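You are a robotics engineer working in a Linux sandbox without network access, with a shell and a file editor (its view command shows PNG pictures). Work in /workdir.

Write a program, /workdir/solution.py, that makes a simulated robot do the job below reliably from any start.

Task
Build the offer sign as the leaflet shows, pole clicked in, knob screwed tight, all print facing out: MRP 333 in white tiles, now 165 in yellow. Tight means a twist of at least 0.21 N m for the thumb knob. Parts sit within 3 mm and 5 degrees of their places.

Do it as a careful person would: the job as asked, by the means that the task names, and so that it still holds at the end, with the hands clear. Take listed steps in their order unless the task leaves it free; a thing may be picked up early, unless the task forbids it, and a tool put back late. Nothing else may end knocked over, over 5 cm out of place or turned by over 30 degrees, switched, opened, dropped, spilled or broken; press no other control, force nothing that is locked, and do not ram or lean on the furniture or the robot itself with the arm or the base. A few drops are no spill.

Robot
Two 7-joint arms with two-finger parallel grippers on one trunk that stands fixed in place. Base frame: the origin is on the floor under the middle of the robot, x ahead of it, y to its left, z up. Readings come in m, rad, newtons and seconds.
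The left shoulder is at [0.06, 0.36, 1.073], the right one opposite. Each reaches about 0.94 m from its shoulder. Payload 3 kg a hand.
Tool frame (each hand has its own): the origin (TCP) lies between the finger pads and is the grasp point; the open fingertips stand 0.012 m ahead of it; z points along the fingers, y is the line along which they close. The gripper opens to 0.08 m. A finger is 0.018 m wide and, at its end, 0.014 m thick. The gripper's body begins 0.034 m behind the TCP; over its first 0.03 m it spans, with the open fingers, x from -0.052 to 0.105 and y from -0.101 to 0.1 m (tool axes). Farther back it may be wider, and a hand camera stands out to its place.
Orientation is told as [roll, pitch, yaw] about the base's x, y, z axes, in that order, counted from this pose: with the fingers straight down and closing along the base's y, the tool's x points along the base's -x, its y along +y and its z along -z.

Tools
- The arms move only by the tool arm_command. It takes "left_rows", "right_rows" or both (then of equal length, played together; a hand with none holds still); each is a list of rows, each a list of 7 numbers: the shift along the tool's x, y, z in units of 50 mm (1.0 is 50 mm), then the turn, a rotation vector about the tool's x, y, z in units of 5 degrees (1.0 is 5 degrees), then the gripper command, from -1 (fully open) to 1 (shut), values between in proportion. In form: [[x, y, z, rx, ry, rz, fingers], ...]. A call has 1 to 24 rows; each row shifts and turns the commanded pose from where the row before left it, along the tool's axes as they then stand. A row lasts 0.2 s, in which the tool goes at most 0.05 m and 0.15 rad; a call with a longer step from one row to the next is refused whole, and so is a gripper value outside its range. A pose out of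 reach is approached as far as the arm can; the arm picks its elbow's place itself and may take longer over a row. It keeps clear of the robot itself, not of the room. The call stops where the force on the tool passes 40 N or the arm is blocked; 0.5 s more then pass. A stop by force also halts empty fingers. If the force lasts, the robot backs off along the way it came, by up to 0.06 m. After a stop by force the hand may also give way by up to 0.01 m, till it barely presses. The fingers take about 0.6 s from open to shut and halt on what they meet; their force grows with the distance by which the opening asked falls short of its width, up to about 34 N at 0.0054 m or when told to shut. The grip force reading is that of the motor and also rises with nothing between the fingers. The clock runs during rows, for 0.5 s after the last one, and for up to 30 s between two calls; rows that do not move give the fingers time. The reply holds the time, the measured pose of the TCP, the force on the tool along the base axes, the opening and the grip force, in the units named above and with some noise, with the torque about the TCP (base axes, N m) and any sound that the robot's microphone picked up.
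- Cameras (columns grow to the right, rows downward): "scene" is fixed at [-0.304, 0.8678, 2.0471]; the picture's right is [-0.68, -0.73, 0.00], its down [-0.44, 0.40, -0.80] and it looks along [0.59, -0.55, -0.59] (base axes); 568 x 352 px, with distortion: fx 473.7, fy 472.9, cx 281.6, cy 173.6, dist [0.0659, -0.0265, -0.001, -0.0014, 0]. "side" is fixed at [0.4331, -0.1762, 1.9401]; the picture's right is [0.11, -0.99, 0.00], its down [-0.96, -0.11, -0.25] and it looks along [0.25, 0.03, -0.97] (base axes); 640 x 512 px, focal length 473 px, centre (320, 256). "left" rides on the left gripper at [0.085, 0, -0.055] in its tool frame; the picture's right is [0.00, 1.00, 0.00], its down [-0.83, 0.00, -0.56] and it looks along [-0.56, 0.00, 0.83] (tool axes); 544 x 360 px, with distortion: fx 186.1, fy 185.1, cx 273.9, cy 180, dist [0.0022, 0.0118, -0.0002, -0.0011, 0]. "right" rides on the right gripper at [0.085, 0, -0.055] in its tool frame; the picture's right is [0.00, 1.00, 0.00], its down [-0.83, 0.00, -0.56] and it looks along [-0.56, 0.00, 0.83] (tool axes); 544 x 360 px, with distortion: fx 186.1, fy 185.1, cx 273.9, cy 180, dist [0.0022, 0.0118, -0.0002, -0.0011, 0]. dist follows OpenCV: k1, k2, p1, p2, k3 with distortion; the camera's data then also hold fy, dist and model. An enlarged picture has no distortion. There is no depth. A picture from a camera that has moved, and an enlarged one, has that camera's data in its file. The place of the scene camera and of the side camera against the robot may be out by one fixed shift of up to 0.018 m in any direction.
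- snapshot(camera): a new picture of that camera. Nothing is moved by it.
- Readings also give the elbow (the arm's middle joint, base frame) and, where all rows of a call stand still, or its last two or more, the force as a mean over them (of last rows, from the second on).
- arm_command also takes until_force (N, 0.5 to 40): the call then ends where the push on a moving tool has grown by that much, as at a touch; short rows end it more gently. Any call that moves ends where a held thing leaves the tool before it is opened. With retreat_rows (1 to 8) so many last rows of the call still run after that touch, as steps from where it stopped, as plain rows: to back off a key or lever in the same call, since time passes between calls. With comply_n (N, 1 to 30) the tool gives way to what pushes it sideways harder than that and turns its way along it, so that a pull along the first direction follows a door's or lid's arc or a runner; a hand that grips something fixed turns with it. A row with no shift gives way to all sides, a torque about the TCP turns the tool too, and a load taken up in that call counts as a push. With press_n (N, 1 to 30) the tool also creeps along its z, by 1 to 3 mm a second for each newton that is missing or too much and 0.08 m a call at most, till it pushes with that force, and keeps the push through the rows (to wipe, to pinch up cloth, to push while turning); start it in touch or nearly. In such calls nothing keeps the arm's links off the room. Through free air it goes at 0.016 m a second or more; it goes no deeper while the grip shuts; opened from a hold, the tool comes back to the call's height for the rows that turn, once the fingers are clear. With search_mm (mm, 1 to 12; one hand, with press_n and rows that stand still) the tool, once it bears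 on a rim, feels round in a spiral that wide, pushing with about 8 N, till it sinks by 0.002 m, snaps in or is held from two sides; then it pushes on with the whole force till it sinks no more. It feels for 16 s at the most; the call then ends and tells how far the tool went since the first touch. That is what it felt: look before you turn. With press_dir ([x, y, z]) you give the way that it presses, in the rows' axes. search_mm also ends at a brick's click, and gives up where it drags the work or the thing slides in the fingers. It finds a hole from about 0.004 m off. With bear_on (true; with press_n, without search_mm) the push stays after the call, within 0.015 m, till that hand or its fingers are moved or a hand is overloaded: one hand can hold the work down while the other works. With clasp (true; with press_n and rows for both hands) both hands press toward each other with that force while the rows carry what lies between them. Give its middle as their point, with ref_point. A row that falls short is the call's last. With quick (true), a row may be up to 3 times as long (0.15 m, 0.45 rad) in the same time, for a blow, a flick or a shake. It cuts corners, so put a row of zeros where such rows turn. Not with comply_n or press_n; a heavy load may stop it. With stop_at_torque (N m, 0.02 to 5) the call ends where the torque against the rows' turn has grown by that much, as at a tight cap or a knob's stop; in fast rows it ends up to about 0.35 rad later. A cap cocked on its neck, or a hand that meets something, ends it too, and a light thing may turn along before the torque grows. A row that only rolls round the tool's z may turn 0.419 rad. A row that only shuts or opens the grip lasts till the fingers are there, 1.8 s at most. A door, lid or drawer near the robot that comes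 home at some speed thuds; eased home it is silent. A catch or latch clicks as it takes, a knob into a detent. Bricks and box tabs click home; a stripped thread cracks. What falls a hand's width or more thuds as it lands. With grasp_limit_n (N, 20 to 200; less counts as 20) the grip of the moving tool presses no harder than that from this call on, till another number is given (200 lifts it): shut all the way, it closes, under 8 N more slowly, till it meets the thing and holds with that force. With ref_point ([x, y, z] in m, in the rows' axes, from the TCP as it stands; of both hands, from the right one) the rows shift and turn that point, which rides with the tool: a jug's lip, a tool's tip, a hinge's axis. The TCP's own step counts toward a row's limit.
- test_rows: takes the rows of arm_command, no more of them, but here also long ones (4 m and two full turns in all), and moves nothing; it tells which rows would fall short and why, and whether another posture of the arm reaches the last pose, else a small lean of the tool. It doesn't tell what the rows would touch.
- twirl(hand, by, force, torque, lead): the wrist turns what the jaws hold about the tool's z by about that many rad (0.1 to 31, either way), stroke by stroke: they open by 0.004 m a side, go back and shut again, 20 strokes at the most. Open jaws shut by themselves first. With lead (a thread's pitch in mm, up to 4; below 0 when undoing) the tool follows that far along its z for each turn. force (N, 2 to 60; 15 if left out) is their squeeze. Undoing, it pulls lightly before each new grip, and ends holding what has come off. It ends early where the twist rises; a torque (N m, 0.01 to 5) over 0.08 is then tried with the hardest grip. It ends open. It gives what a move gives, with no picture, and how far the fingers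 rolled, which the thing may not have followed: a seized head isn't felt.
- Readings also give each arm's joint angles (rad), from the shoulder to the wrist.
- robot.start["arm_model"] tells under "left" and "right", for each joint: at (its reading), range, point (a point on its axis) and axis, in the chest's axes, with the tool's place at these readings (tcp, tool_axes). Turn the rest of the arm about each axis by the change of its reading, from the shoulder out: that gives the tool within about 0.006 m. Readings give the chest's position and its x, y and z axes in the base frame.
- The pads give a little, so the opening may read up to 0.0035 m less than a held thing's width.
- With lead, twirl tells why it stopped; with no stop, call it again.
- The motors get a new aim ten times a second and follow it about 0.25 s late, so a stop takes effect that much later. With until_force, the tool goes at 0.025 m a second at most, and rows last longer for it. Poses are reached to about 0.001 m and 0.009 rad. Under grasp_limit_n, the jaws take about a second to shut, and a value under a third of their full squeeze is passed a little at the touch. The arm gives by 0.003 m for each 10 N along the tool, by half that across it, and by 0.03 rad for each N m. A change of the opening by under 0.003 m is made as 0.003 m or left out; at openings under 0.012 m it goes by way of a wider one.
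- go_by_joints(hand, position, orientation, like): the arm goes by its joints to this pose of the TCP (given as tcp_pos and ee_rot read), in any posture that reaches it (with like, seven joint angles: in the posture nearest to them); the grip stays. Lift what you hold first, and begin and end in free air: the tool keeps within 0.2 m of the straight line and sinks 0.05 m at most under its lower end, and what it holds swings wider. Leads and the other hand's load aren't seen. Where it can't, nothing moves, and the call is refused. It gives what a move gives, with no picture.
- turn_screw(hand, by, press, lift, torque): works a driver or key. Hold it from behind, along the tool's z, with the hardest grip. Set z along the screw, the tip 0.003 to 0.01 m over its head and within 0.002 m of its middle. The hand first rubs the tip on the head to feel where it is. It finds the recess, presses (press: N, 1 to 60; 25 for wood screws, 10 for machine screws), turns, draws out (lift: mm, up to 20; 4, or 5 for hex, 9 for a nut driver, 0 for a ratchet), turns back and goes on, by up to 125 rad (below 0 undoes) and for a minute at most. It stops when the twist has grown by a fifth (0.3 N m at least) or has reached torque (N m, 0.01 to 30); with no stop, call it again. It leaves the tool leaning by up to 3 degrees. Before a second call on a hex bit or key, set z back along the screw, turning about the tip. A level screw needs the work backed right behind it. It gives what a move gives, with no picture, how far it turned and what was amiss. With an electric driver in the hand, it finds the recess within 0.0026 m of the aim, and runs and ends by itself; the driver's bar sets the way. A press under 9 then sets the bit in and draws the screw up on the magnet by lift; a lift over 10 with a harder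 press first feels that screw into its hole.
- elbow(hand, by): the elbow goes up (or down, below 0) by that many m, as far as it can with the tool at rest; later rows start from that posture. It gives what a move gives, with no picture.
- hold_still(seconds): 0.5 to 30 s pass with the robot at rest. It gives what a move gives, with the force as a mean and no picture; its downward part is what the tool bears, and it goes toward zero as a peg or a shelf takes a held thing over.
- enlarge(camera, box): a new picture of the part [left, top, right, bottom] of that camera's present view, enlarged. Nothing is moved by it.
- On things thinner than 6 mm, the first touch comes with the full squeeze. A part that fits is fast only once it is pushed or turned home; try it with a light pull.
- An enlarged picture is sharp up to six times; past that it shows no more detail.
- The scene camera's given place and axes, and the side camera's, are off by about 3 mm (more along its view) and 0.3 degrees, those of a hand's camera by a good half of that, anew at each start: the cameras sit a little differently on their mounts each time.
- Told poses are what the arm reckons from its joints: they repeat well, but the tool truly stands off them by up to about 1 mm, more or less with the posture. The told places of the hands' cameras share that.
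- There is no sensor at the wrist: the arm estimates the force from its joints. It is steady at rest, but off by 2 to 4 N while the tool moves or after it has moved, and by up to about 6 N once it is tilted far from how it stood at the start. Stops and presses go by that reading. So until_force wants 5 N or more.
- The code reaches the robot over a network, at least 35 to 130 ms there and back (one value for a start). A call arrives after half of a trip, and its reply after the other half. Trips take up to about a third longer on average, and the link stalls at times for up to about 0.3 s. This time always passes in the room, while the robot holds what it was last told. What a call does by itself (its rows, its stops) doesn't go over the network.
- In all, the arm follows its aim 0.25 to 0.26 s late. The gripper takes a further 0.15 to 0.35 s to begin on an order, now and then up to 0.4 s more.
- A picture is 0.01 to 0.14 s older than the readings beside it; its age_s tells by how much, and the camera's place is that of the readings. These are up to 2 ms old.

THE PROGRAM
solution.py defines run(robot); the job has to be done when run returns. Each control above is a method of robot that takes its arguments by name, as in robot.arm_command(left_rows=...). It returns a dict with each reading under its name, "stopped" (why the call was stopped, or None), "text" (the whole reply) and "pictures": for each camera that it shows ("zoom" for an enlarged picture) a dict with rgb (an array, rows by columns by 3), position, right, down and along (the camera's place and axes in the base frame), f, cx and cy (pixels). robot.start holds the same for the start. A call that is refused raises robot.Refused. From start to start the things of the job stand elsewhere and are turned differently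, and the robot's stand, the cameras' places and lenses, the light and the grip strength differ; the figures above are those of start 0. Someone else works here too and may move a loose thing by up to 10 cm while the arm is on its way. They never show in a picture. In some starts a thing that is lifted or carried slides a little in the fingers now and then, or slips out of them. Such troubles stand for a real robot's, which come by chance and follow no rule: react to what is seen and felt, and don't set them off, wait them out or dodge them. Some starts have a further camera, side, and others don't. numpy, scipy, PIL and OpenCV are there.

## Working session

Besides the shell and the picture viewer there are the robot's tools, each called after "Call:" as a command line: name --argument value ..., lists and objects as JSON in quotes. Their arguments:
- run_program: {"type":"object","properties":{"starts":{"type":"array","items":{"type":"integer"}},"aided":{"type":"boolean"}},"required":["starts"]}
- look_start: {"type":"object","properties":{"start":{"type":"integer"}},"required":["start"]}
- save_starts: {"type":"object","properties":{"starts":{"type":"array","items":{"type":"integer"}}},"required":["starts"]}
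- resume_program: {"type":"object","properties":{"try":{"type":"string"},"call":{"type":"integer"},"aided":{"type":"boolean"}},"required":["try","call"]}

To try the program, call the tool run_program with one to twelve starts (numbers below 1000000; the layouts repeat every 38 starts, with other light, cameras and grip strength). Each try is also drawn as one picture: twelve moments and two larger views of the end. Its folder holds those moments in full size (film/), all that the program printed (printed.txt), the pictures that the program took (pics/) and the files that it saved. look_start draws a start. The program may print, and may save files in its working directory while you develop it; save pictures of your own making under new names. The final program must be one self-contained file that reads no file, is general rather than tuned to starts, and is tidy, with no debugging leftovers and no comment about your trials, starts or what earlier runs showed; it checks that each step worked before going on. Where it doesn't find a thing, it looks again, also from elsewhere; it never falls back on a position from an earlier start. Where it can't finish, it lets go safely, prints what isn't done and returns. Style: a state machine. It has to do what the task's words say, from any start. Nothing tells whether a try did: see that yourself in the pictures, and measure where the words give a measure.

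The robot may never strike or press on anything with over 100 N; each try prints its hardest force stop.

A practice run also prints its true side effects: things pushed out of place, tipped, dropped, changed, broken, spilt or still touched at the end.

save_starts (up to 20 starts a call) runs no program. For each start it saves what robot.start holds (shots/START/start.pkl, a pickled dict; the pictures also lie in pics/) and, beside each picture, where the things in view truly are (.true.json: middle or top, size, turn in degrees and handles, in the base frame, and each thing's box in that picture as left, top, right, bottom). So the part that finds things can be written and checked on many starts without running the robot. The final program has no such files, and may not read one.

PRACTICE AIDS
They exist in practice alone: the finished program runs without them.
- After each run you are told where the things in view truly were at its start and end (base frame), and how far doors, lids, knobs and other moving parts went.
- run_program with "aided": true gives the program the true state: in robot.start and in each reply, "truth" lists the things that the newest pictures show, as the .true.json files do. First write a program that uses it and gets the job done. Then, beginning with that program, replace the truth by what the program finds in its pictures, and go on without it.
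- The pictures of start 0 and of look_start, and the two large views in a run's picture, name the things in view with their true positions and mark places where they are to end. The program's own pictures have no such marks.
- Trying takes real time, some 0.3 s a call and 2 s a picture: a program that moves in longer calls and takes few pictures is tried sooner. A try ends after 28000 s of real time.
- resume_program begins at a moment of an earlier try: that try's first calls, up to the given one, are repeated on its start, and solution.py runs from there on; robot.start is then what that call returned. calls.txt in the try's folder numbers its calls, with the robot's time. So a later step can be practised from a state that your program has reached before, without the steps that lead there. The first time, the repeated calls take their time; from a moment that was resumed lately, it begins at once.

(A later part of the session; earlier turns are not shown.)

Call:
run_program --starts '[156,160,161,163,165,167,169,170,173,174,176,177]' --aided true

```text
start 156: the program ran to its end; ended at 936 s after 540 calls; force stops 0; side effects: none; picture: runs/038_start156/film.png
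truly, at the start (base frame, m): sign foot middle [0.746, 0.039, 0.9], turned -94.0 degrees; sign frame middle [0.767, -0.218, 0.944], turned -90.0 degrees; name plate middle [0.648, -0.171, 0.906], turned -90.0 degrees; offer disc middle [0.669, -0.281, 0.929], turned -90.0 degrees; white number three tile middle [0.652, 0.449, 0.905], turned -90.0 degrees; white number three tile middle [0.652, 0.335, 0.905], turned -90.0 degrees; white number three tile middle [0.652, 0.221, 0.905], turned -90.0 degrees; yellow number one tile middle [0.708, 0.335, 0.914], turned -90.0 degrees; yellow number six tile middle [0.708, 0.221, 0.914], turned -90.0 degrees; yellow number five tile middle [0.708, 0.449, 0.914], turned -90.0 degrees; sign pole middle [0.804, -0.358, 0.974], turned -90.0 degrees; thumb knob middle [0.911, -0.295, 0.888], turned -79.0 degrees; white number two tile middle [0.652, 0.278, 0.905], turned -90.0 degrees; white number eight tile middle [0.652, 0.392, 0.905], turned -90.0 degrees; yellow number eight tile middle [0.708, 0.278, 0.914], turned -90.0 degrees; yellow number seven tile middle [0.708, 0.392, 0.914], turned -90.0 degrees
truly, at the end (base frame, m): sign foot middle [0.699, 0.039, 0.9], turned -94.0 degrees; sign frame middle [0.71, 0.038, 1.003], turned -94.0 degrees; name plate middle [0.723, 0.08, 1.071], turned -94.0 degrees; offer disc middle [0.716, -0.029, 1.094], turned -94.0 degrees; white number three tile middle [0.696, 0.034, 1.028], turned -94.0 degrees; white number three tile middle [0.694, -0.005, 1.028], turned -94.0 degrees; white number three tile middle [0.691, -0.043, 1.028], turned -94.0 degrees; yellow number one tile middle [0.674, 0.059, 0.977], turned -94.0 degrees; yellow number six tile middle [0.671, 0.012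, 0.976], turned -94.0 degrees; yellow number five tile middle [0.668, -0.037, 0.976], turned -94.0 degrees; sign pole middle [0.741, 0.036, 0.979], turned -94.0 degrees; thumb knob middle [0.741, 0.036, 1.073], turned -119.0 degrees; white number eight tile middle [0.653, 0.392, 0.905], turned -90.0 degrees; yellow number seven tile middle [0.709, 0.392, 0.914], turned -90.0 degrees; white number two tile middle [0.653, 0.278, 0.905], turned -90.0 degrees; number tile holder middle [0.681, 0.335, 0.887], turned -90.0 degrees
truly, parts that move: spray bottle trigger turns from 0 (shut) to 20 (open) degrees: -0 at the start, -0 to -0 on the way, -0 at the end
The sign is built.

start 160: the program ran to its end; ended at 957 s after 603 calls; force stops 0; side effects: none; picture: runs/038_start160/film.png
truly, at the start (base frame, m): sign foot middle [0.677, 0.0, 0.9], turned -94.0 degrees; sign frame middle [0.714, -0.253, 0.944], turned -90.0 degrees; name plate middle [0.595, -0.205, 0.906], turned -90.0 degrees; offer disc middle [0.615, -0.315, 0.929], turned -90.0 degrees; white number three tile middle [0.602, 0.399, 0.905], turned -90.0 degrees; white number three tile middle [0.602, 0.285, 0.905], turned -90.0 degrees; white number three tile middle [0.602, 0.171, 0.905], turned -90.0 degrees; yellow number one tile middle [0.658, 0.285, 0.914], turned -90.0 degrees; yellow number six tile middle [0.658, 0.171, 0.914], turned -90.0 degrees; yellow number five tile middle [0.658, 0.399, 0.914], turned -90.0 degrees; sign pole middle [0.75, -0.393, 0.974], turned -90.0 degrees; thumb knob middle [0.75, -0.457, 0.888], turned -138.0 degrees; white number two tile middle [0.602, 0.228, 0.905], turned -90.0 degrees; sign parts holder middle [0.67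, -0.275, 0.895], turned -90.0 degrees; white number eight tile middle [0.602, 0.342, 0.905], turned -90.0 degrees; yellow number eight tile middle [0.658, 0.228, 0.914], turned -90.0 degrees
truly, at the end (base frame, m): sign foot middle [0.682, 0.0, 0.9], turned -92.0 degrees; sign frame middle [0.693, -0.001, 1.003], turned -92.0 degrees; name plate middle [0.705, 0.042, 1.071], turned -92.0 degrees; offer disc middle [0.7, -0.067, 1.094], turned -92.0 degrees; white number three tile middle [0.68, -0.005, 1.028], turned -92.0 degrees; white number three tile middle [0.679, -0.043, 1.028], turned -92.0 degrees; white number three tile middle [0.678, -0.081, 1.028], turned -92.0 degrees; yellow number one tile middle [0.657, 0.02, 0.977], turned -92.0 degrees; yellow number six tile middle [0.655, -0.029, 0.976], turned -92.0 degrees; yellow number five tile middle [0.654, -0.077, 0.976], turned -92.0 degrees; sign pole middle [0.724, -0.002, 0.979], turned -2.0 degrees; thumb knob middle [0.724, -0.002, 1.073], turned -163.0 degrees; white number eight tile middle [0.602, 0.342, 0.905], turned -90.0 degrees; yellow number seven tile middle [0.658, 0.342, 0.914], turned -90.0 degrees; number tile holder middle [0.63, 0.285, 0.887], turned -90.0 degrees; white number two tile middle [0.601, 0.228, 0.905], turned -90.0 degrees
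truly, parts that move: spray bottle trigger turns from 0 (shut) to 20 (open) degrees: -0 at the start, -0 to -0 on the way, -0 at the end
Setback: the knob did not catch on the stud.
Setback: the knob did not catch on the stud.
The sign is built.

start 161: the program ran to its end; ended at 621 s after 254 calls; force stops 0; side effects: sg frame on the floor; sg knob on the floor; picture: runs/038_start161/film.png
truly, at the start (base frame, m): sign foot middle [0.772, -0.116, 0.9], turned -83.0 degrees; sign frame middle [0.768, -0.366, 0.944], turned -92.0 degrees; name plate middle [0.651, -0.314, 0.906], turned -92.0 degrees; offer disc middle [0.667, -0.425, 0.929], turned -92.0 degrees; white number three tile middle [0.652, 0.299, 0.905], turned -90.0 degrees; white number three tile middle [0.652, 0.185, 0.905], turned -90.0 degrees; white number three tile middle [0.652, 0.071, 0.905], turned -90.0 degrees; yellow number one tile middle [0.708, 0.185, 0.914], turned -90.0 degrees; yellow number six tile middle [0.708, 0.071, 0.914], turned -90.0 degrees; yellow number five tile middle [0.708, 0.299, 0.914], turned -90.0 degrees; sign pole middle [0.8, -0.507, 0.974], turned -92.0 degrees; thumb knob middle [0.692, -0.506, 0.896], turned -36.0 degrees; white number eight tile middle [0.652, 0.242, 0.905], turned -90.0 degrees; yellow number seven tile middle [0.708, 0.242, 0.914], turned -90.0 degrees; white number two tile middle [0.652, 0.128, 0.905], turned -90.0 degrees; yellow number eight tile middle [0.708, 0.128, 0.914], turned -90.0 degrees
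truly, at the end (base frame, m): sign foot middle [0.765, -0.33, 0.94], turned -179.0 degrees; sign frame middle [-0.134, -0.625, 0.024], turned 142.0 degrees; name plate middle [0.641, -0.403, 0.906], turned -86.0 degrees; offer disc middle [0.68, -0.642, 0.882], turned 133.0 degrees; white number three tile middle [0.652, 0.299, 0.905], turned -90.0 degrees; white number three tile middle [0.652, 0.185, 0.905], turned -90.0 degrees; white number three tile middle [0.652, 0.071, 0.905], turned -90.0 degrees; yellow number one tile middle [0.708, 0.185, 0.914], turned -90.0 degrees; yellow number six tile middle [0.708, 0.071, 0.914], turned -90.0 degrees; yellow number five tile middle [0.708, 0.299, 0.914], turned -90.0 degrees; sign pole middle [0.767, -0.407, 0.895], turned 88.0 degrees; thumb knob middle [0.368, 0.379, 0.014], turned -72.0 degrees; sign parts holder middle [0.72, -0.467, 0.895], turned -86.0 degrees
truly, parts that move: spray bottle trigger turns from 0 (shut) to 20 (open) degrees: -0 at the start, -0 to -0 on the way, -0 at the end
Setback: the foot is not where it was.
The frame is nowhere to be seen.
Not done: frame on the pole; knob screwed tight; yellow 1 in the now row; yellow 6 in the now row; yellow 5 in the now row; white 3 in the MRP row; white 3 in the MRP row; white 3 in the MRP row; name plate in the frame; disc in the frame.

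start 163: the program ran to its end; ended at 1314 s after 785 calls; force stops 0; side effects: none; picture: runs/038_start163/film.png
truly, at the start (base frame, m): sign foot middle [0.717, -0.109, 0.9], turned -95.0 degrees; sign frame middle [0.849, -0.421, 0.943], turned 2.0 degrees; name plate middle [0.645, -0.305, 0.906], turned -90.0 degrees; offer disc middle [0.665, -0.415, 0.929], turned -90.0 degrees; white number three tile middle [0.652, 0.299, 0.905], turned -90.0 degrees; white number three tile middle [0.652, 0.185, 0.905], turned -90.0 degrees; white number three tile middle [0.652, 0.071, 0.905], turned -90.0 degrees; yellow number one tile middle [0.708, 0.185, 0.914], turned -90.0 degrees; yellow number six tile middle [0.708, 0.071, 0.914], turned -90.0 degrees; yellow number five tile middle [0.708, 0.299, 0.914], turned -90.0 degrees; sign pole middle [0.8, -0.493, 0.974], turned -90.0 degrees; thumb knob middle [0.644, -0.58, 0.888], turned -152.0 degrees; yellow number seven tile middle [0.708, 0.242, 0.914], turned -90.0 degrees; yellow number eight tile middle [0.708, 0.128, 0.914], turned -90.0 degrees; white number eight tile middle [0.652, 0.242, 0.905], turned -90.0 degrees; price card middle [0.966, 0.289, 1.214], turned -90.0 degrees
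truly, at the end (base frame, m): sign foot middle [0.71, -0.113, 0.9], turned -97.0 degrees; sign frame middle [0.721, -0.115, 1.003], turned -97.0 degrees; name plate middle [0.737, -0.072, 1.071], turned -97.0 degrees; offer disc middle [0.723, -0.182, 1.094], turned -97.0 degrees; white number three tile middle [0.707, -0.117, 1.028], turned -97.0 degrees; white number three tile middle [0.702, -0.156, 1.028], turned -97.0 degrees; white number three tile middle [0.698, -0.193, 1.028], turned -97.0 degrees; yellow number one tile middle [0.686, -0.091, 0.977], turned -97.0 degrees; yellow number six tile middle [0.68, -0.139, 0.976], turned -98.0 degrees; yellow number five tile middle [0.675, -0.186, 0.976], turned -97.0 degrees; sign pole middle [0.752, -0.118, 0.979], turned -7.0 degrees; thumb knob middle [0.752, -0.118, 1.073], turned 157.0 degrees
truly, parts that move: spray bottle trigger turns from 0 (shut) to 20 (open) degrees: -0 at the start, -0 to -0 on the way, -0 at the end
Setback: the right arm was stopped: stopped in row 4 (right hand): the held thing left the tool; the commanded pose is now the measured one.
Setback: the knob did not catch on the stud.
Setback: the knob did not catch on the stud.
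Setback: the knob did not catch on the stud.
Setback: the knob did not catch on the stud.
Setback: the left arm was stopped: stopped in row 7 (left hand): the held thing left the tool; the commanded pose is now the measured one.
The sign is built.

start 165: the program ran to its end; ended at 899 s after 490 calls; force stops 0; side effects: none; picture: runs/038_start165/film.png
truly, at the start (base frame, m): sign foot middle [0.781, -0.06, 0.9], turned -108.0 degrees; sign frame middle [0.814, -0.303, 0.944], turned -90.0 degrees; name plate middle [0.695, -0.255, 0.906], turned -90.0 degrees; offer disc middle [0.715, -0.365, 0.929], turned -90.0 degrees; white number three tile middle [0.702, 0.349, 0.905], turned -90.0 degrees; white number three tile middle [0.702, 0.235, 0.905], turned -90.0 degrees; white number three tile middle [0.702, 0.121, 0.905], turned -90.0 degrees; yellow number one tile middle [0.758, 0.235, 0.914], turned -90.0 degrees; yellow number six tile middle [0.758, 0.121, 0.914], turned -90.0 degrees; yellow number five tile middle [0.758, 0.349, 0.914], turned -90.0 degrees; sign pole middle [0.85, -0.443, 0.974], turned -90.0 degrees; thumb knob middle [0.783, -0.503, 0.888], turned 57.0 degrees; white number two tile middle [0.702, 0.178, 0.905], turned -90.0 degrees; white number eight tile middle [0.702, 0.292, 0.905], turned -90.0 degrees; yellow number eight tile middle [0.758, 0.178, 0.914], turned -90.0 degrees; yellow number seven tile middle [0.758, 0.292, 0.914], turned -90.0 degrees
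truly, at the end (base frame, m): sign foot middle [0.719, -0.065, 0.9], turned -106.0 degrees; sign frame middle [0.729, -0.068, 1.003], turned -105.0 degrees; name plate middle [0.751, -0.028, 1.071], turned -105.0 degrees; offer disc middle [0.724, -0.134, 1.094], turned -106.0 degrees; white number three tile middle [0.715, -0.07, 1.028], turned -105.0 degrees; white number three tile middle [0.706, -0.106, 1.028], turned -105.0 degrees; white number three tile middle [0.695, -0.143, 1.028], turned -105.0 degrees; yellow number one tile middle [0.699, -0.04, 0.977], turned -105.0 degrees; yellow number six tile middle [0.686, -0.086, 0.976], turned -105.0 degrees; yellow number five tile middle [0.674, -0.132, 0.976], turned -106.0 degrees; sign pole middle [0.76, -0.076, 0.979], turned -15.0 degrees; thumb knob middle [0.76, -0.076, 1.073], turned 52.0 degrees
truly, parts that move: spray bottle trigger turns from 0 (shut) to 20 (open) degrees: -0 at the start, -0 to -0 on the way, -0 at the end
The sign is built.

start 167: the program ran to its end; ended at 511 s after 250 calls; force stops 14, the hardest at 140 N; side effects: none; picture: runs/038_start167/film.png
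truly, at the start (base frame, m): sign foot middle [0.666, 0.04, 0.9], turned -76.0 degrees; sign frame middle [0.714, -0.203, 0.944], turned -90.0 degrees; name plate middle [0.595, -0.155, 0.906], turned -90.0 degrees; offer disc middle [0.615, -0.265, 0.929], turned -90.0 degrees; white number three tile middle [0.602, 0.449, 0.905], turned -90.0 degrees; white number three tile middle [0.602, 0.335, 0.905], turned -90.0 degrees; white number three tile middle [0.602, 0.221, 0.905], turned -90.0 degrees; yellow number one tile middle [0.658, 0.335, 0.914], turned -90.0 degrees; yellow number six tile middle [0.658, 0.221, 0.914], turned -90.0 degrees; yellow number five tile middle [0.658, 0.449, 0.914], turned -90.0 degrees; sign pole middle [0.75, -0.343, 0.974], turned -90.0 degrees; thumb knob middle [0.828, -0.251, 0.888], turned -159.0 degrees; white number two tile middle [0.602, 0.278, 0.905], turned -90.0 degrees; white number eight tile middle [0.602, 0.392, 0.905], turned -90.0 degrees; sign parts holder middle [0.67, -0.225, 0.895], turned -90.0 degrees; price card middle [0.916, -0.355, 1.215], turned -90.0 degrees
truly, at the end (base frame, m): sign foot middle [0.694, 0.021, 0.9], turned -93.0 degrees; sign frame middle [0.608, -0.537, 0.936], turned 133.0 degrees; name plate middle [0.595, -0.155, 0.906], turned -90.0 degrees; offer disc middle [0.615, -0.265, 0.929], turned -90.0 degrees; white number three tile middle [0.602, 0.449, 0.905], turned -90.0 degrees; white number three tile middle [0.602, 0.335, 0.905], turned -90.0 degrees; white number three tile middle [0.602, 0.221, 0.905], turned -90.0 degrees; yellow number one tile middle [0.658, 0.335, 0.914], turned -90.0 degrees; yellow number six tile middle [0.658, 0.221, 0.914], turned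 -90.0 degrees; yellow number five tile middle [0.658, 0.449, 0.914], turned -90.0 degrees; sign pole middle [0.736, 0.019, 0.979], turned -92.0 degrees; thumb knob middle [0.828, -0.251, 0.888], turned -159.0 degrees; white number eight tile middle [0.602, 0.392, 0.905], turned -90.0 degrees; yellow number seven tile middle [0.658, 0.392, 0.914], turned -90.0 degrees; white number two tile middle [0.602, 0.278, 0.905], turned -90.0 degrees; number tile holder middle [0.63, 0.335, 0.887], turned -90.0 degrees
truly, parts that move: spray bottle trigger turns from 0 (shut) to 20 (open) degrees: -0 at the start, -0 to -0 on the way, -0 at the end
 readings are from after the stop); the commanded pose is now the measured one.
Setback: the right arm was stopped: stopped in row 9 (right hand): the force on the tool passed its limit at 63 N (the readings are from after the stop); the commanded pose is now the measured one.
Setback: the right arm was stopped: stopped in row 9 (right hand): the force on the tool passed its limit at 80 N (the readings are from after the stop); the commanded pose is now the measured one.
Setback: the right arm was stopped: stopped in row 8 (right hand): the force on the tool passed its limit at 92 N (the readings are from after the stop); the commanded pose is now the measured one.
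Setback: the right arm was stopped: stopped in row 9 (right hand): the force on the tool passed its limit at 86 N (the readings are from after the stop); the commanded pose is now the measured one.
Setback: the right arm was stopped: stopped in row 9 (right hand): the force on the tool passed its limit at 89 N (the readings are from after the stop); the commanded pose is now the measured one.
Setback: the right arm was stopped: stopped in row 9 (right hand): the force on the tool passed its limit at 48 N (the readings are from after the stop); the commanded pose is now the measured one.
Setback: the right arm was stopped: stopped in row 9 (right hand): the force on the tool passed its limit at 73 N (the readings are from after the stop); the commanded pose is now the measured one.
Setback: the right arm was stopped: stopped in row 8 (right hand): the force on the tool passed its limit at 140 N (the readings are from after the stop); the commanded pose is now the measured one.
Setback: the right arm was stopped: stopped in row 9 (right hand): the force on the tool passed its limit at 74 N (the readings are from after the stop); the commanded pose is now the measured one.
Setback: the right arm was stopped: stopped in row 9 (right hand): the force on the tool passed its limit at 56 N (the readings are from after the stop); the commanded pose is now the measured one.
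Setback: the right arm was stopped: stopped in row 10 (right hand): the force on the tool passed its limit at 68 N (the readings are from after the stop); the commanded pose is now the measured one.
Not done: frame on the pole; knob screwed tight; yellow 1 in the now row; yellow 6 in the now row; yellow 5 in the now row; white 3 in the MRP row; white 3 in the MRP row; white 3 in the MRP row; name plate in the frame; disc in the frame.

start 169: the program ran to its end; ended at 1150 s after 777 calls; force stops 0; side effects: none; picture: runs/038_start169/film.png
truly, at the start (base frame, m): sign foot middle [0.717, 0.038, 0.9], turned -79.0 degrees; sign frame middle [0.714, -0.203, 0.944], turned -90.0 degrees; name plate middle [0.595, -0.155, 0.906], turned -90.0 degrees; offer disc middle [0.615, -0.265, 0.929], turned -90.0 degrees; white number three tile middle [0.602, 0.449, 0.905], turned -90.0 degrees; white number three tile middle [0.602, 0.335, 0.905], turned -90.0 degrees; white number three tile middle [0.602, 0.221, 0.905], turned -90.0 degrees; yellow number one tile middle [0.658, 0.335, 0.914], turned -90.0 degrees; yellow number six tile middle [0.658, 0.221, 0.914], turned -90.0 degrees; yellow number five tile middle [0.658, 0.449, 0.914], turned -90.0 degrees; sign pole middle [0.75, -0.343, 0.974], turned -90.0 degrees; thumb knob middle [0.656, -0.407, 0.888], turned 107.0 degrees; white number eight tile middle [0.602, 0.392, 0.905], turned -90.0 degrees; yellow number seven tile middle [0.658, 0.392, 0.914], turned -90.0 degrees; sign parts holder middle [0.67, -0.225, 0.895], turned -90.0 degrees; white number two tile middle [0.602, 0.278, 0.905], turned -90.0 degrees
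truly, at the end (base frame, m): sign foot middle [0.711, 0.04, 0.9], turned -80.0 degrees; sign frame middle [0.722, 0.041, 1.003], turned -80.0 degrees; name plate middle [0.724, 0.086, 1.071], turned -80.0 degrees; offer disc middle [0.744, -0.022, 1.094], turned -80.0 degrees; white number three tile middle [0.71, 0.034, 1.028], turned -80.0 degrees; white number three tile middle [0.716, -0.003, 1.028], turned -80.0 degrees; white number three tile middle [0.723, -0.04, 1.028], turned -80.0 degrees; yellow number one tile middle [0.682, 0.054, 0.977], turned -80.0 degrees; yellow number six tile middle [0.69, 0.007, 0.976], turned -80.0 degrees; yellow number five tile middle [0.699, -0.041, 0.976], turned -80.0 degrees; sign pole middle [0.752, 0.047, 0.979], turned -80.0 degrees; thumb knob middle [0.752, 0.047, 1.073], turned 91.0 degrees; white number eight tile middle [0.602, 0.392, 0.905], turned -90.0 degrees; yellow number seven tile middle [0.658, 0.392, 0.914], turned -90.0 degrees; white number two tile middle [0.602, 0.278, 0.905], turned -90.0 degrees; number tile holder middle [0.63, 0.335, 0.887], turned -90.0 degrees
truly, parts that move: spray bottle trigger turns from 0 (shut) to 20 (open) degrees: -0 at the start, -0 to -0 on the way, -0 at the end
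Setback: the knob did not catch on the stud.
Setback: the knob did not catch on the stud.
Setback: the knob did not catch on the stud.
Setback: the knob did not catch on the stud.
Setback: the knob did not catch on the stud.
Setback: the disc does not sit home.
The sign is built.

start 170: the program ran to its end; ended at 1027 s after 604 calls; force stops 0; side effects: none; picture: runs/038_start170/film.png
truly, at the start (base frame, m): sign foot middle [0.669, 0.091, 0.9], turned -97.0 degrees; sign frame middle [0.837, 0.072, 0.936], turned 103.0 degrees; name plate middle [0.585, -0.139, 0.906], turned -89.0 degrees; offer disc middle [0.607, -0.249, 0.929], turned -89.0 degrees; white number three tile middle [0.602, 0.499, 0.905], turned -90.0 degrees; white number three tile middle [0.602, 0.385, 0.905], turned -90.0 degrees; white number three tile middle [0.602, 0.271, 0.905], turned -90.0 degrees; yellow number one tile middle [0.658, 0.385, 0.914], turned -90.0 degrees; yellow number six tile middle [0.658, 0.271, 0.914], turned -90.0 degrees; yellow number five tile middle [0.658, 0.499, 0.914], turned -90.0 degrees; sign pole middle [0.744, -0.324, 0.974], turned -89.0 degrees; thumb knob middle [0.712, -0.265, 0.896], turned -2.0 degrees; white number eight tile middle [0.602, 0.442, 0.905], turned -90.0 degrees; yellow number seven tile middle [0.658, 0.442, 0.914], turned -90.0 degrees; white number two tile middle [0.602, 0.328, 0.905], turned -90.0 degrees; yellow number eight tile middle [0.658, 0.328, 0.914], turned -90.0 degrees
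truly, at the end (base frame, m): sign foot middle [0.674, 0.09, 0.9], turned -95.0 degrees; sign frame middle [0.684, 0.089, 1.003], turned -95.0 degrees; name plate middle [0.699, 0.132, 1.071], turned -95.0 degrees; offer disc middle [0.689, 0.023, 1.094], turned -95.0 degrees; white number three tile middle [0.671, 0.085, 1.028], turned -95.0 degrees; white number three tile middle [0.668, 0.048, 1.028], turned -95.0 degrees; white number three tile middle [0.664, 0.009, 1.028], turned -95.0 degrees; yellow number one tile middle [0.649, 0.112, 0.977], turned -95.0 degrees; yellow number six tile middle [0.645, 0.063, 0.976], turned -95.0 degrees; yellow number five tile middle [0.641, 0.015, 0.976], turned -95.0 degrees; sign pole middle [0.716, 0.086, 0.979], turned -5.0 degrees; thumb knob middle [0.715, 0.086, 1.073], turned -28.0 degrees; white number eight tile middle [0.602, 0.442, 0.905], turned -90.0 degrees; yellow number seven tile middle [0.658, 0.442, 0.914], turned -90.0 degrees; white number two tile middle [0.602, 0.328, 0.905], turned -90.0 degrees; number tile holder middle [0.63, 0.385, 0.887], turned -90.0 degrees
truly, parts that move: spray bottle trigger turns from 0 (shut) to 20 (open) degrees: -0 at the start, -0 to -0 on the way, -0 at the end
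Setback: the fingers met something over the frame.
Setback: the knob did not catch on the stud.
Setback: the knob did not catch on the stud.
The sign is built.

start 173: the program ran to its end; ended at 796 s after 453 calls; force stops 0; side effects: none; picture: runs/038_start173/film.png
truly, at the start (base frame, m): sign foot middle [0.67, -0.077, 0.9], turned -89.0 degrees; sign frame middle [0.664, -0.303, 0.944], turned -90.0 degrees; name plate middle [0.545, -0.255, 0.906], turned -90.0 degrees; offer disc middle [0.565, -0.365, 0.929], turned -90.0 degrees; white number three tile middle [0.552, 0.349, 0.905], turned -90.0 degrees; white number three tile middle [0.552, 0.235, 0.905], turned -90.0 degrees; white number three tile middle [0.552, 0.121, 0.905], turned -90.0 degrees; yellow number one tile middle [0.608, 0.235, 0.914], turned -90.0 degrees; yellow number six tile middle [0.608, 0.121, 0.914], turned -90.0 degrees; yellow number five tile middle [0.608, 0.349, 0.914], turned -90.0 degrees; sign pole middle [0.7, -0.443, 0.974], turned -90.0 degrees; thumb knob middle [0.806, -0.387, 0.888], turned -6.0 degrees; white number eight tile middle [0.552, 0.292, 0.905], turned -90.0 degrees; yellow number seven tile middle [0.608, 0.292, 0.914], turned -90.0 degrees; sign parts holder middle [0.62, -0.325, 0.895], turned -90.0 degrees; white number two tile middle [0.552, 0.178, 0.905], turned -90.0 degrees
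truly, at the end (base frame, m): sign foot middle [0.67, -0.077, 0.9], turned -89.0 degrees; sign frame middle [0.681, -0.077, 1.003], turned -89.0 degrees; name plate middle [0.691, -0.032, 1.071], turned -89.0 degrees; offer disc middle [0.693, -0.143, 1.094], turned -88.0 degrees; white number three tile middle [0.668, -0.082, 1.028], turned -89.0 degrees; white number three tile middle [0.668, -0.12, 1.028], turned -89.0 degrees; white number three tile middle [0.669, -0.158, 1.028], turned -89.0 degrees; yellow number one tile middle [0.643, -0.059, 0.977], turned -89.0 degrees; yellow number six tile middle [0.644, -0.106, 0.976], turned -89.0 degrees; yellow number five tile middle [0.645, -0.155, 0.976], turned -89.0 degrees; sign pole middle [0.712, -0.076, 0.979], turned 1.0 degrees; thumb knob middle [0.712, -0.076, 1.073], turned -12.0 degrees; white number eight tile middle [0.552, 0.292, 0.905], turned -90.0 degrees; yellow number seven tile middle [0.608, 0.292, 0.914], turned -90.0 degrees; sign parts holder middle [0.62, -0.325, 0.895], turned -90.0 degrees; number tile holder middle [0.58, 0.235, 0.887], turned -90.0 degrees
truly, parts that move: spray bottle trigger turns from 0 (shut) to 20 (open) degrees: -0 at the start, -0 to -0 on the way, -0 at the end
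Setback: the frame is not where it was.
The sign is built.

start 174: the program ran to its end; ended at 617 s after 218 calls; force stops 0; side effects: none; picture: runs/038_start174/film.png
truly, at the start (base frame, m): sign foot middle [0.709, 0.022, 0.9], turned -91.0 degrees; sign frame middle [0.714, -0.203, 0.944], turned -90.0 degrees; name plate middle [0.595, -0.155, 0.906], turned -90.0 degrees; offer disc middle [0.615, -0.265, 0.929], turned -90.0 degrees; white number three tile middle [0.602, 0.449, 0.905], turned -90.0 degrees; white number three tile middle [0.602, 0.335, 0.905], turned -90.0 degrees; white number three tile middle [0.602, 0.221, 0.905], turned -90.0 degrees; yellow number one tile middle [0.658, 0.335, 0.914], turned -90.0 degrees; yellow number six tile middle [0.658, 0.221, 0.914], turned -90.0 degrees; yellow number five tile middle [0.658, 0.449, 0.914], turned -90.0 degrees; sign pole middle [0.75, -0.343, 0.974], turned -90.0 degrees; thumb knob middle [0.607, -0.415, 0.888], turned -152.0 degrees; yellow number eight tile middle [0.658, 0.278, 0.914], turned -90.0 degrees; white number two tile middle [0.602, 0.278, 0.905], turned -90.0 degrees; yellow number seven tile middle [0.658, 0.392, 0.914], turned -90.0 degrees; white number eight tile middle [0.602, 0.392, 0.905], turned -90.0 degrees
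truly, at the end (base frame, m): sign foot middle [0.69, 0.023, 0.9], turned -91.0 degrees; sign frame middle [0.806, -0.143, 0.943], turned -84.0 degrees; name plate middle [0.595, -0.155, 0.906], turned -90.0 degrees; offer disc middle [0.615, -0.265, 0.929], turned -90.0 degrees; white number three tile middle [0.602, 0.449, 0.905], turned -90.0 degrees; white number three tile middle [0.602, 0.335, 0.905], turned -90.0 degrees; white number three tile middle [0.602, 0.221, 0.905], turned -90.0 degrees; yellow number one tile middle [0.658, 0.335, 0.914], turned -90.0 degrees; yellow number six tile middle [0.658, 0.221, 0.914], turned -90.0 degrees; yellow number five tile middle [0.658, 0.449, 0.914], turned -90.0 degrees; sign pole middle [0.732, 0.023, 0.979], turned -91.0 degrees; thumb knob middle [0.607, -0.415, 0.888], turned -152.0 degrees; white number eight tile middle [0.602, 0.392, 0.905], turned -90.0 degrees; yellow number seven tile middle [0.658, 0.392, 0.914], turned -90.0 degrees; white number two tile middle [0.602, 0.278, 0.905], turned -90.0 degrees; number tile holder middle [0.63, 0.335, 0.887], turned -90.0 degrees
truly, parts that move: spray bottle trigger turns from 0 (shut) to 20 (open) degrees: -0 at the start, -0 to -0 on the way, -0 at the end
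Setback: the right arm was stopped: stopped in row 3 (right hand): the held thing left the tool; the commanded pose is now the measured one.
The frame is nowhere to be seen.
Not done: frame on the pole; knob screwed tight; yellow 1 in the now row; yellow 6 in the now row; yellow 5 in the now row; white 3 in the MRP row; white 3 in the MRP row; white 3 in the MRP row; name plate in the frame; disc in the frame.

start 176: the program ran to its end; ended at 790 s after 453 calls; force stops 0; side effects: none; picture: runs/038_start176/film.png
truly, at the start (base frame, m): sign foot middle [0.605, 0.036, 0.9], turned -102.0 degrees; sign frame middle [0.667, -0.215, 0.944], turned -90.0 degrees; name plate middle [0.548, -0.168, 0.906], turned -90.0 degrees; offer disc middle [0.568, -0.278, 0.929], turned -90.0 degrees; white number three tile middle [0.552, 0.449, 0.905], turned -90.0 degrees; white number three tile middle [0.552, 0.335, 0.905], turned -90.0 degrees; white number three tile middle [0.552, 0.221, 0.905], turned -90.0 degrees; yellow number one tile middle [0.608, 0.335, 0.914], turned -90.0 degrees; yellow number six tile middle [0.608, 0.221, 0.914], turned -90.0 degrees; yellow number five tile middle [0.608, 0.449, 0.914], turned -90.0 degrees; sign pole middle [0.704, -0.355, 0.974], turned -90.0 degrees; thumb knob middle [0.834, -0.252, 0.888], turned -178.0 degrees; price card middle [0.866, -0.355, 1.215], turned -90.0 degrees; floor cleaner cap middle [0.947, -0.097, 1.115], turned -98.0 degrees; sign parts holder middle [0.623, -0.237, 0.895], turned -90.0 degrees; sponge middle [0.785, -0.16, 0.892]
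truly, at the end (base frame, m): sign foot middle [0.605, 0.036, 0.9], turned -102.0 degrees; sign frame middle [0.616, 0.035, 1.003], turned -102.0 degrees; name plate middle [0.636, 0.076, 1.071], turned -102.0 degrees; offer disc middle [0.614, -0.033, 1.094], turned -102.0 degrees; white number three tile middle [0.602, 0.032, 1.028], turned -102.0 degrees; white number three tile middle [0.594, -0.005, 1.028], turned -102.0 degrees; white number three tile middle [0.586, -0.042, 1.028], turned -102.0 degrees; yellow number one tile middle [0.584, 0.06, 0.977], turned -102.0 degrees; yellow number six tile middle [0.574, 0.014, 0.977], turned -102.0 degrees; yellow number five tile middle [0.564, -0.033, 0.977], turned -102.0 degrees; sign pole middle [0.646, 0.028, 0.979], turned -102.0 degrees; thumb knob middle [0.646, 0.028, 1.073], turned -146.0 degrees; white number eight tile middle [0.552, 0.392, 0.905], turned -90.0 degrees; yellow number seven tile middle [0.608, 0.392, 0.914], turned -90.0 degrees; white number two tile middle [0.552, 0.278, 0.905], turned -90.0 degrees; number tile holder middle [0.58, 0.335, 0.887], turned -90.0 degrees
truly, parts that move: spray bottle trigger turns from 0 (shut) to 20 (open) degrees: -0 at the start, -0 to -0 on the way, -0 at the end
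The sign is built.

start 177: the program ran to its end; ended at 1147 s after 680 calls; force stops 0; side effects: none; picture: runs/038_start177/film.png
truly, at the start (base frame, m): sign foot middle [0.716, 0.002, 0.9], turned -89.0 degrees; sign frame middle [0.766, -0.237, 0.944], turned -94.0 degrees; name plate middle [0.651, -0.181, 0.906], turned -94.0 degrees; offer disc middle [0.663, -0.292, 0.929], turned -94.0 degrees; white number three tile middle [0.652, 0.399, 0.905], turned -90.0 degrees; white number three tile middle [0.652, 0.285, 0.905], turned -90.0 degrees; white number three tile middle [0.652, 0.171, 0.905], turned -90.0 degrees; yellow number one tile middle [0.708, 0.285, 0.914], turned -90.0 degrees; yellow number six tile middle [0.708, 0.171, 0.914], turned -90.0 degrees; yellow number five tile middle [0.708, 0.399, 0.914], turned -90.0 degrees; sign pole middle [0.793, -0.379, 0.974], turned -94.0 degrees; thumb knob middle [0.771, -0.442, 0.888], turned 40.0 degrees; white number eight tile middle [0.652, 0.342, 0.905], turned -90.0 degrees; white number two tile middle [0.652, 0.228, 0.905], turned -90.0 degrees; yellow number seven tile middle [0.708, 0.342, 0.914], turned -90.0 degrees; number tile holder middle [0.68, 0.285, 0.887], turned -90.0 degrees
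truly, at the end (base frame, m): sign foot middle [0.683, 0.004, 0.9], turned -89.0 degrees; sign frame middle [0.694, 0.004, 1.003], turned -89.0 degrees; name plate middle [0.703, 0.048, 1.071], turned -89.0 degrees; offer disc middle [0.706, -0.062, 1.094], turned -88.0 degrees; white number three tile middle [0.681, -0.001, 1.028], turned -89.0 degrees; white number three tile middle [0.682, -0.039, 1.028], turned -89.0 degrees; white number three tile middle [0.682, -0.078, 1.027], turned -89.0 degrees; yellow number one tile middle [0.656, 0.022, 0.977], turned -89.0 degrees; yellow number six tile middle [0.658, -0.026, 0.976], turned -89.0 degrees; yellow number five tile middle [0.659, -0.074, 0.976], turned -89.0 degrees; sign pole middle [0.725, 0.005, 0.979], turned -179.0 degrees; thumb knob middle [0.725, 0.005, 1.073], turned -5.0 degrees; white number eight tile middle [0.653, 0.342, 0.905], turned -89.0 degrees; yellow number seven tile middle [0.709, 0.343, 0.914], turned -90.0 degrees
truly, parts that move: spray bottle trigger turns from 0 (shut) to 20 (open) degrees: -0 at the start, -0 to -0 on the way, -0 at the end
Setback: the knob did not catch on the stud.
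Setback: the left arm was stopped: stopped in row 4 (left hand): the held thing left the tool; the commanded pose is now the measured one.
Setback: the yellow tile does not sit home.
Setback: the disc did not go in.
The sign is built.
```

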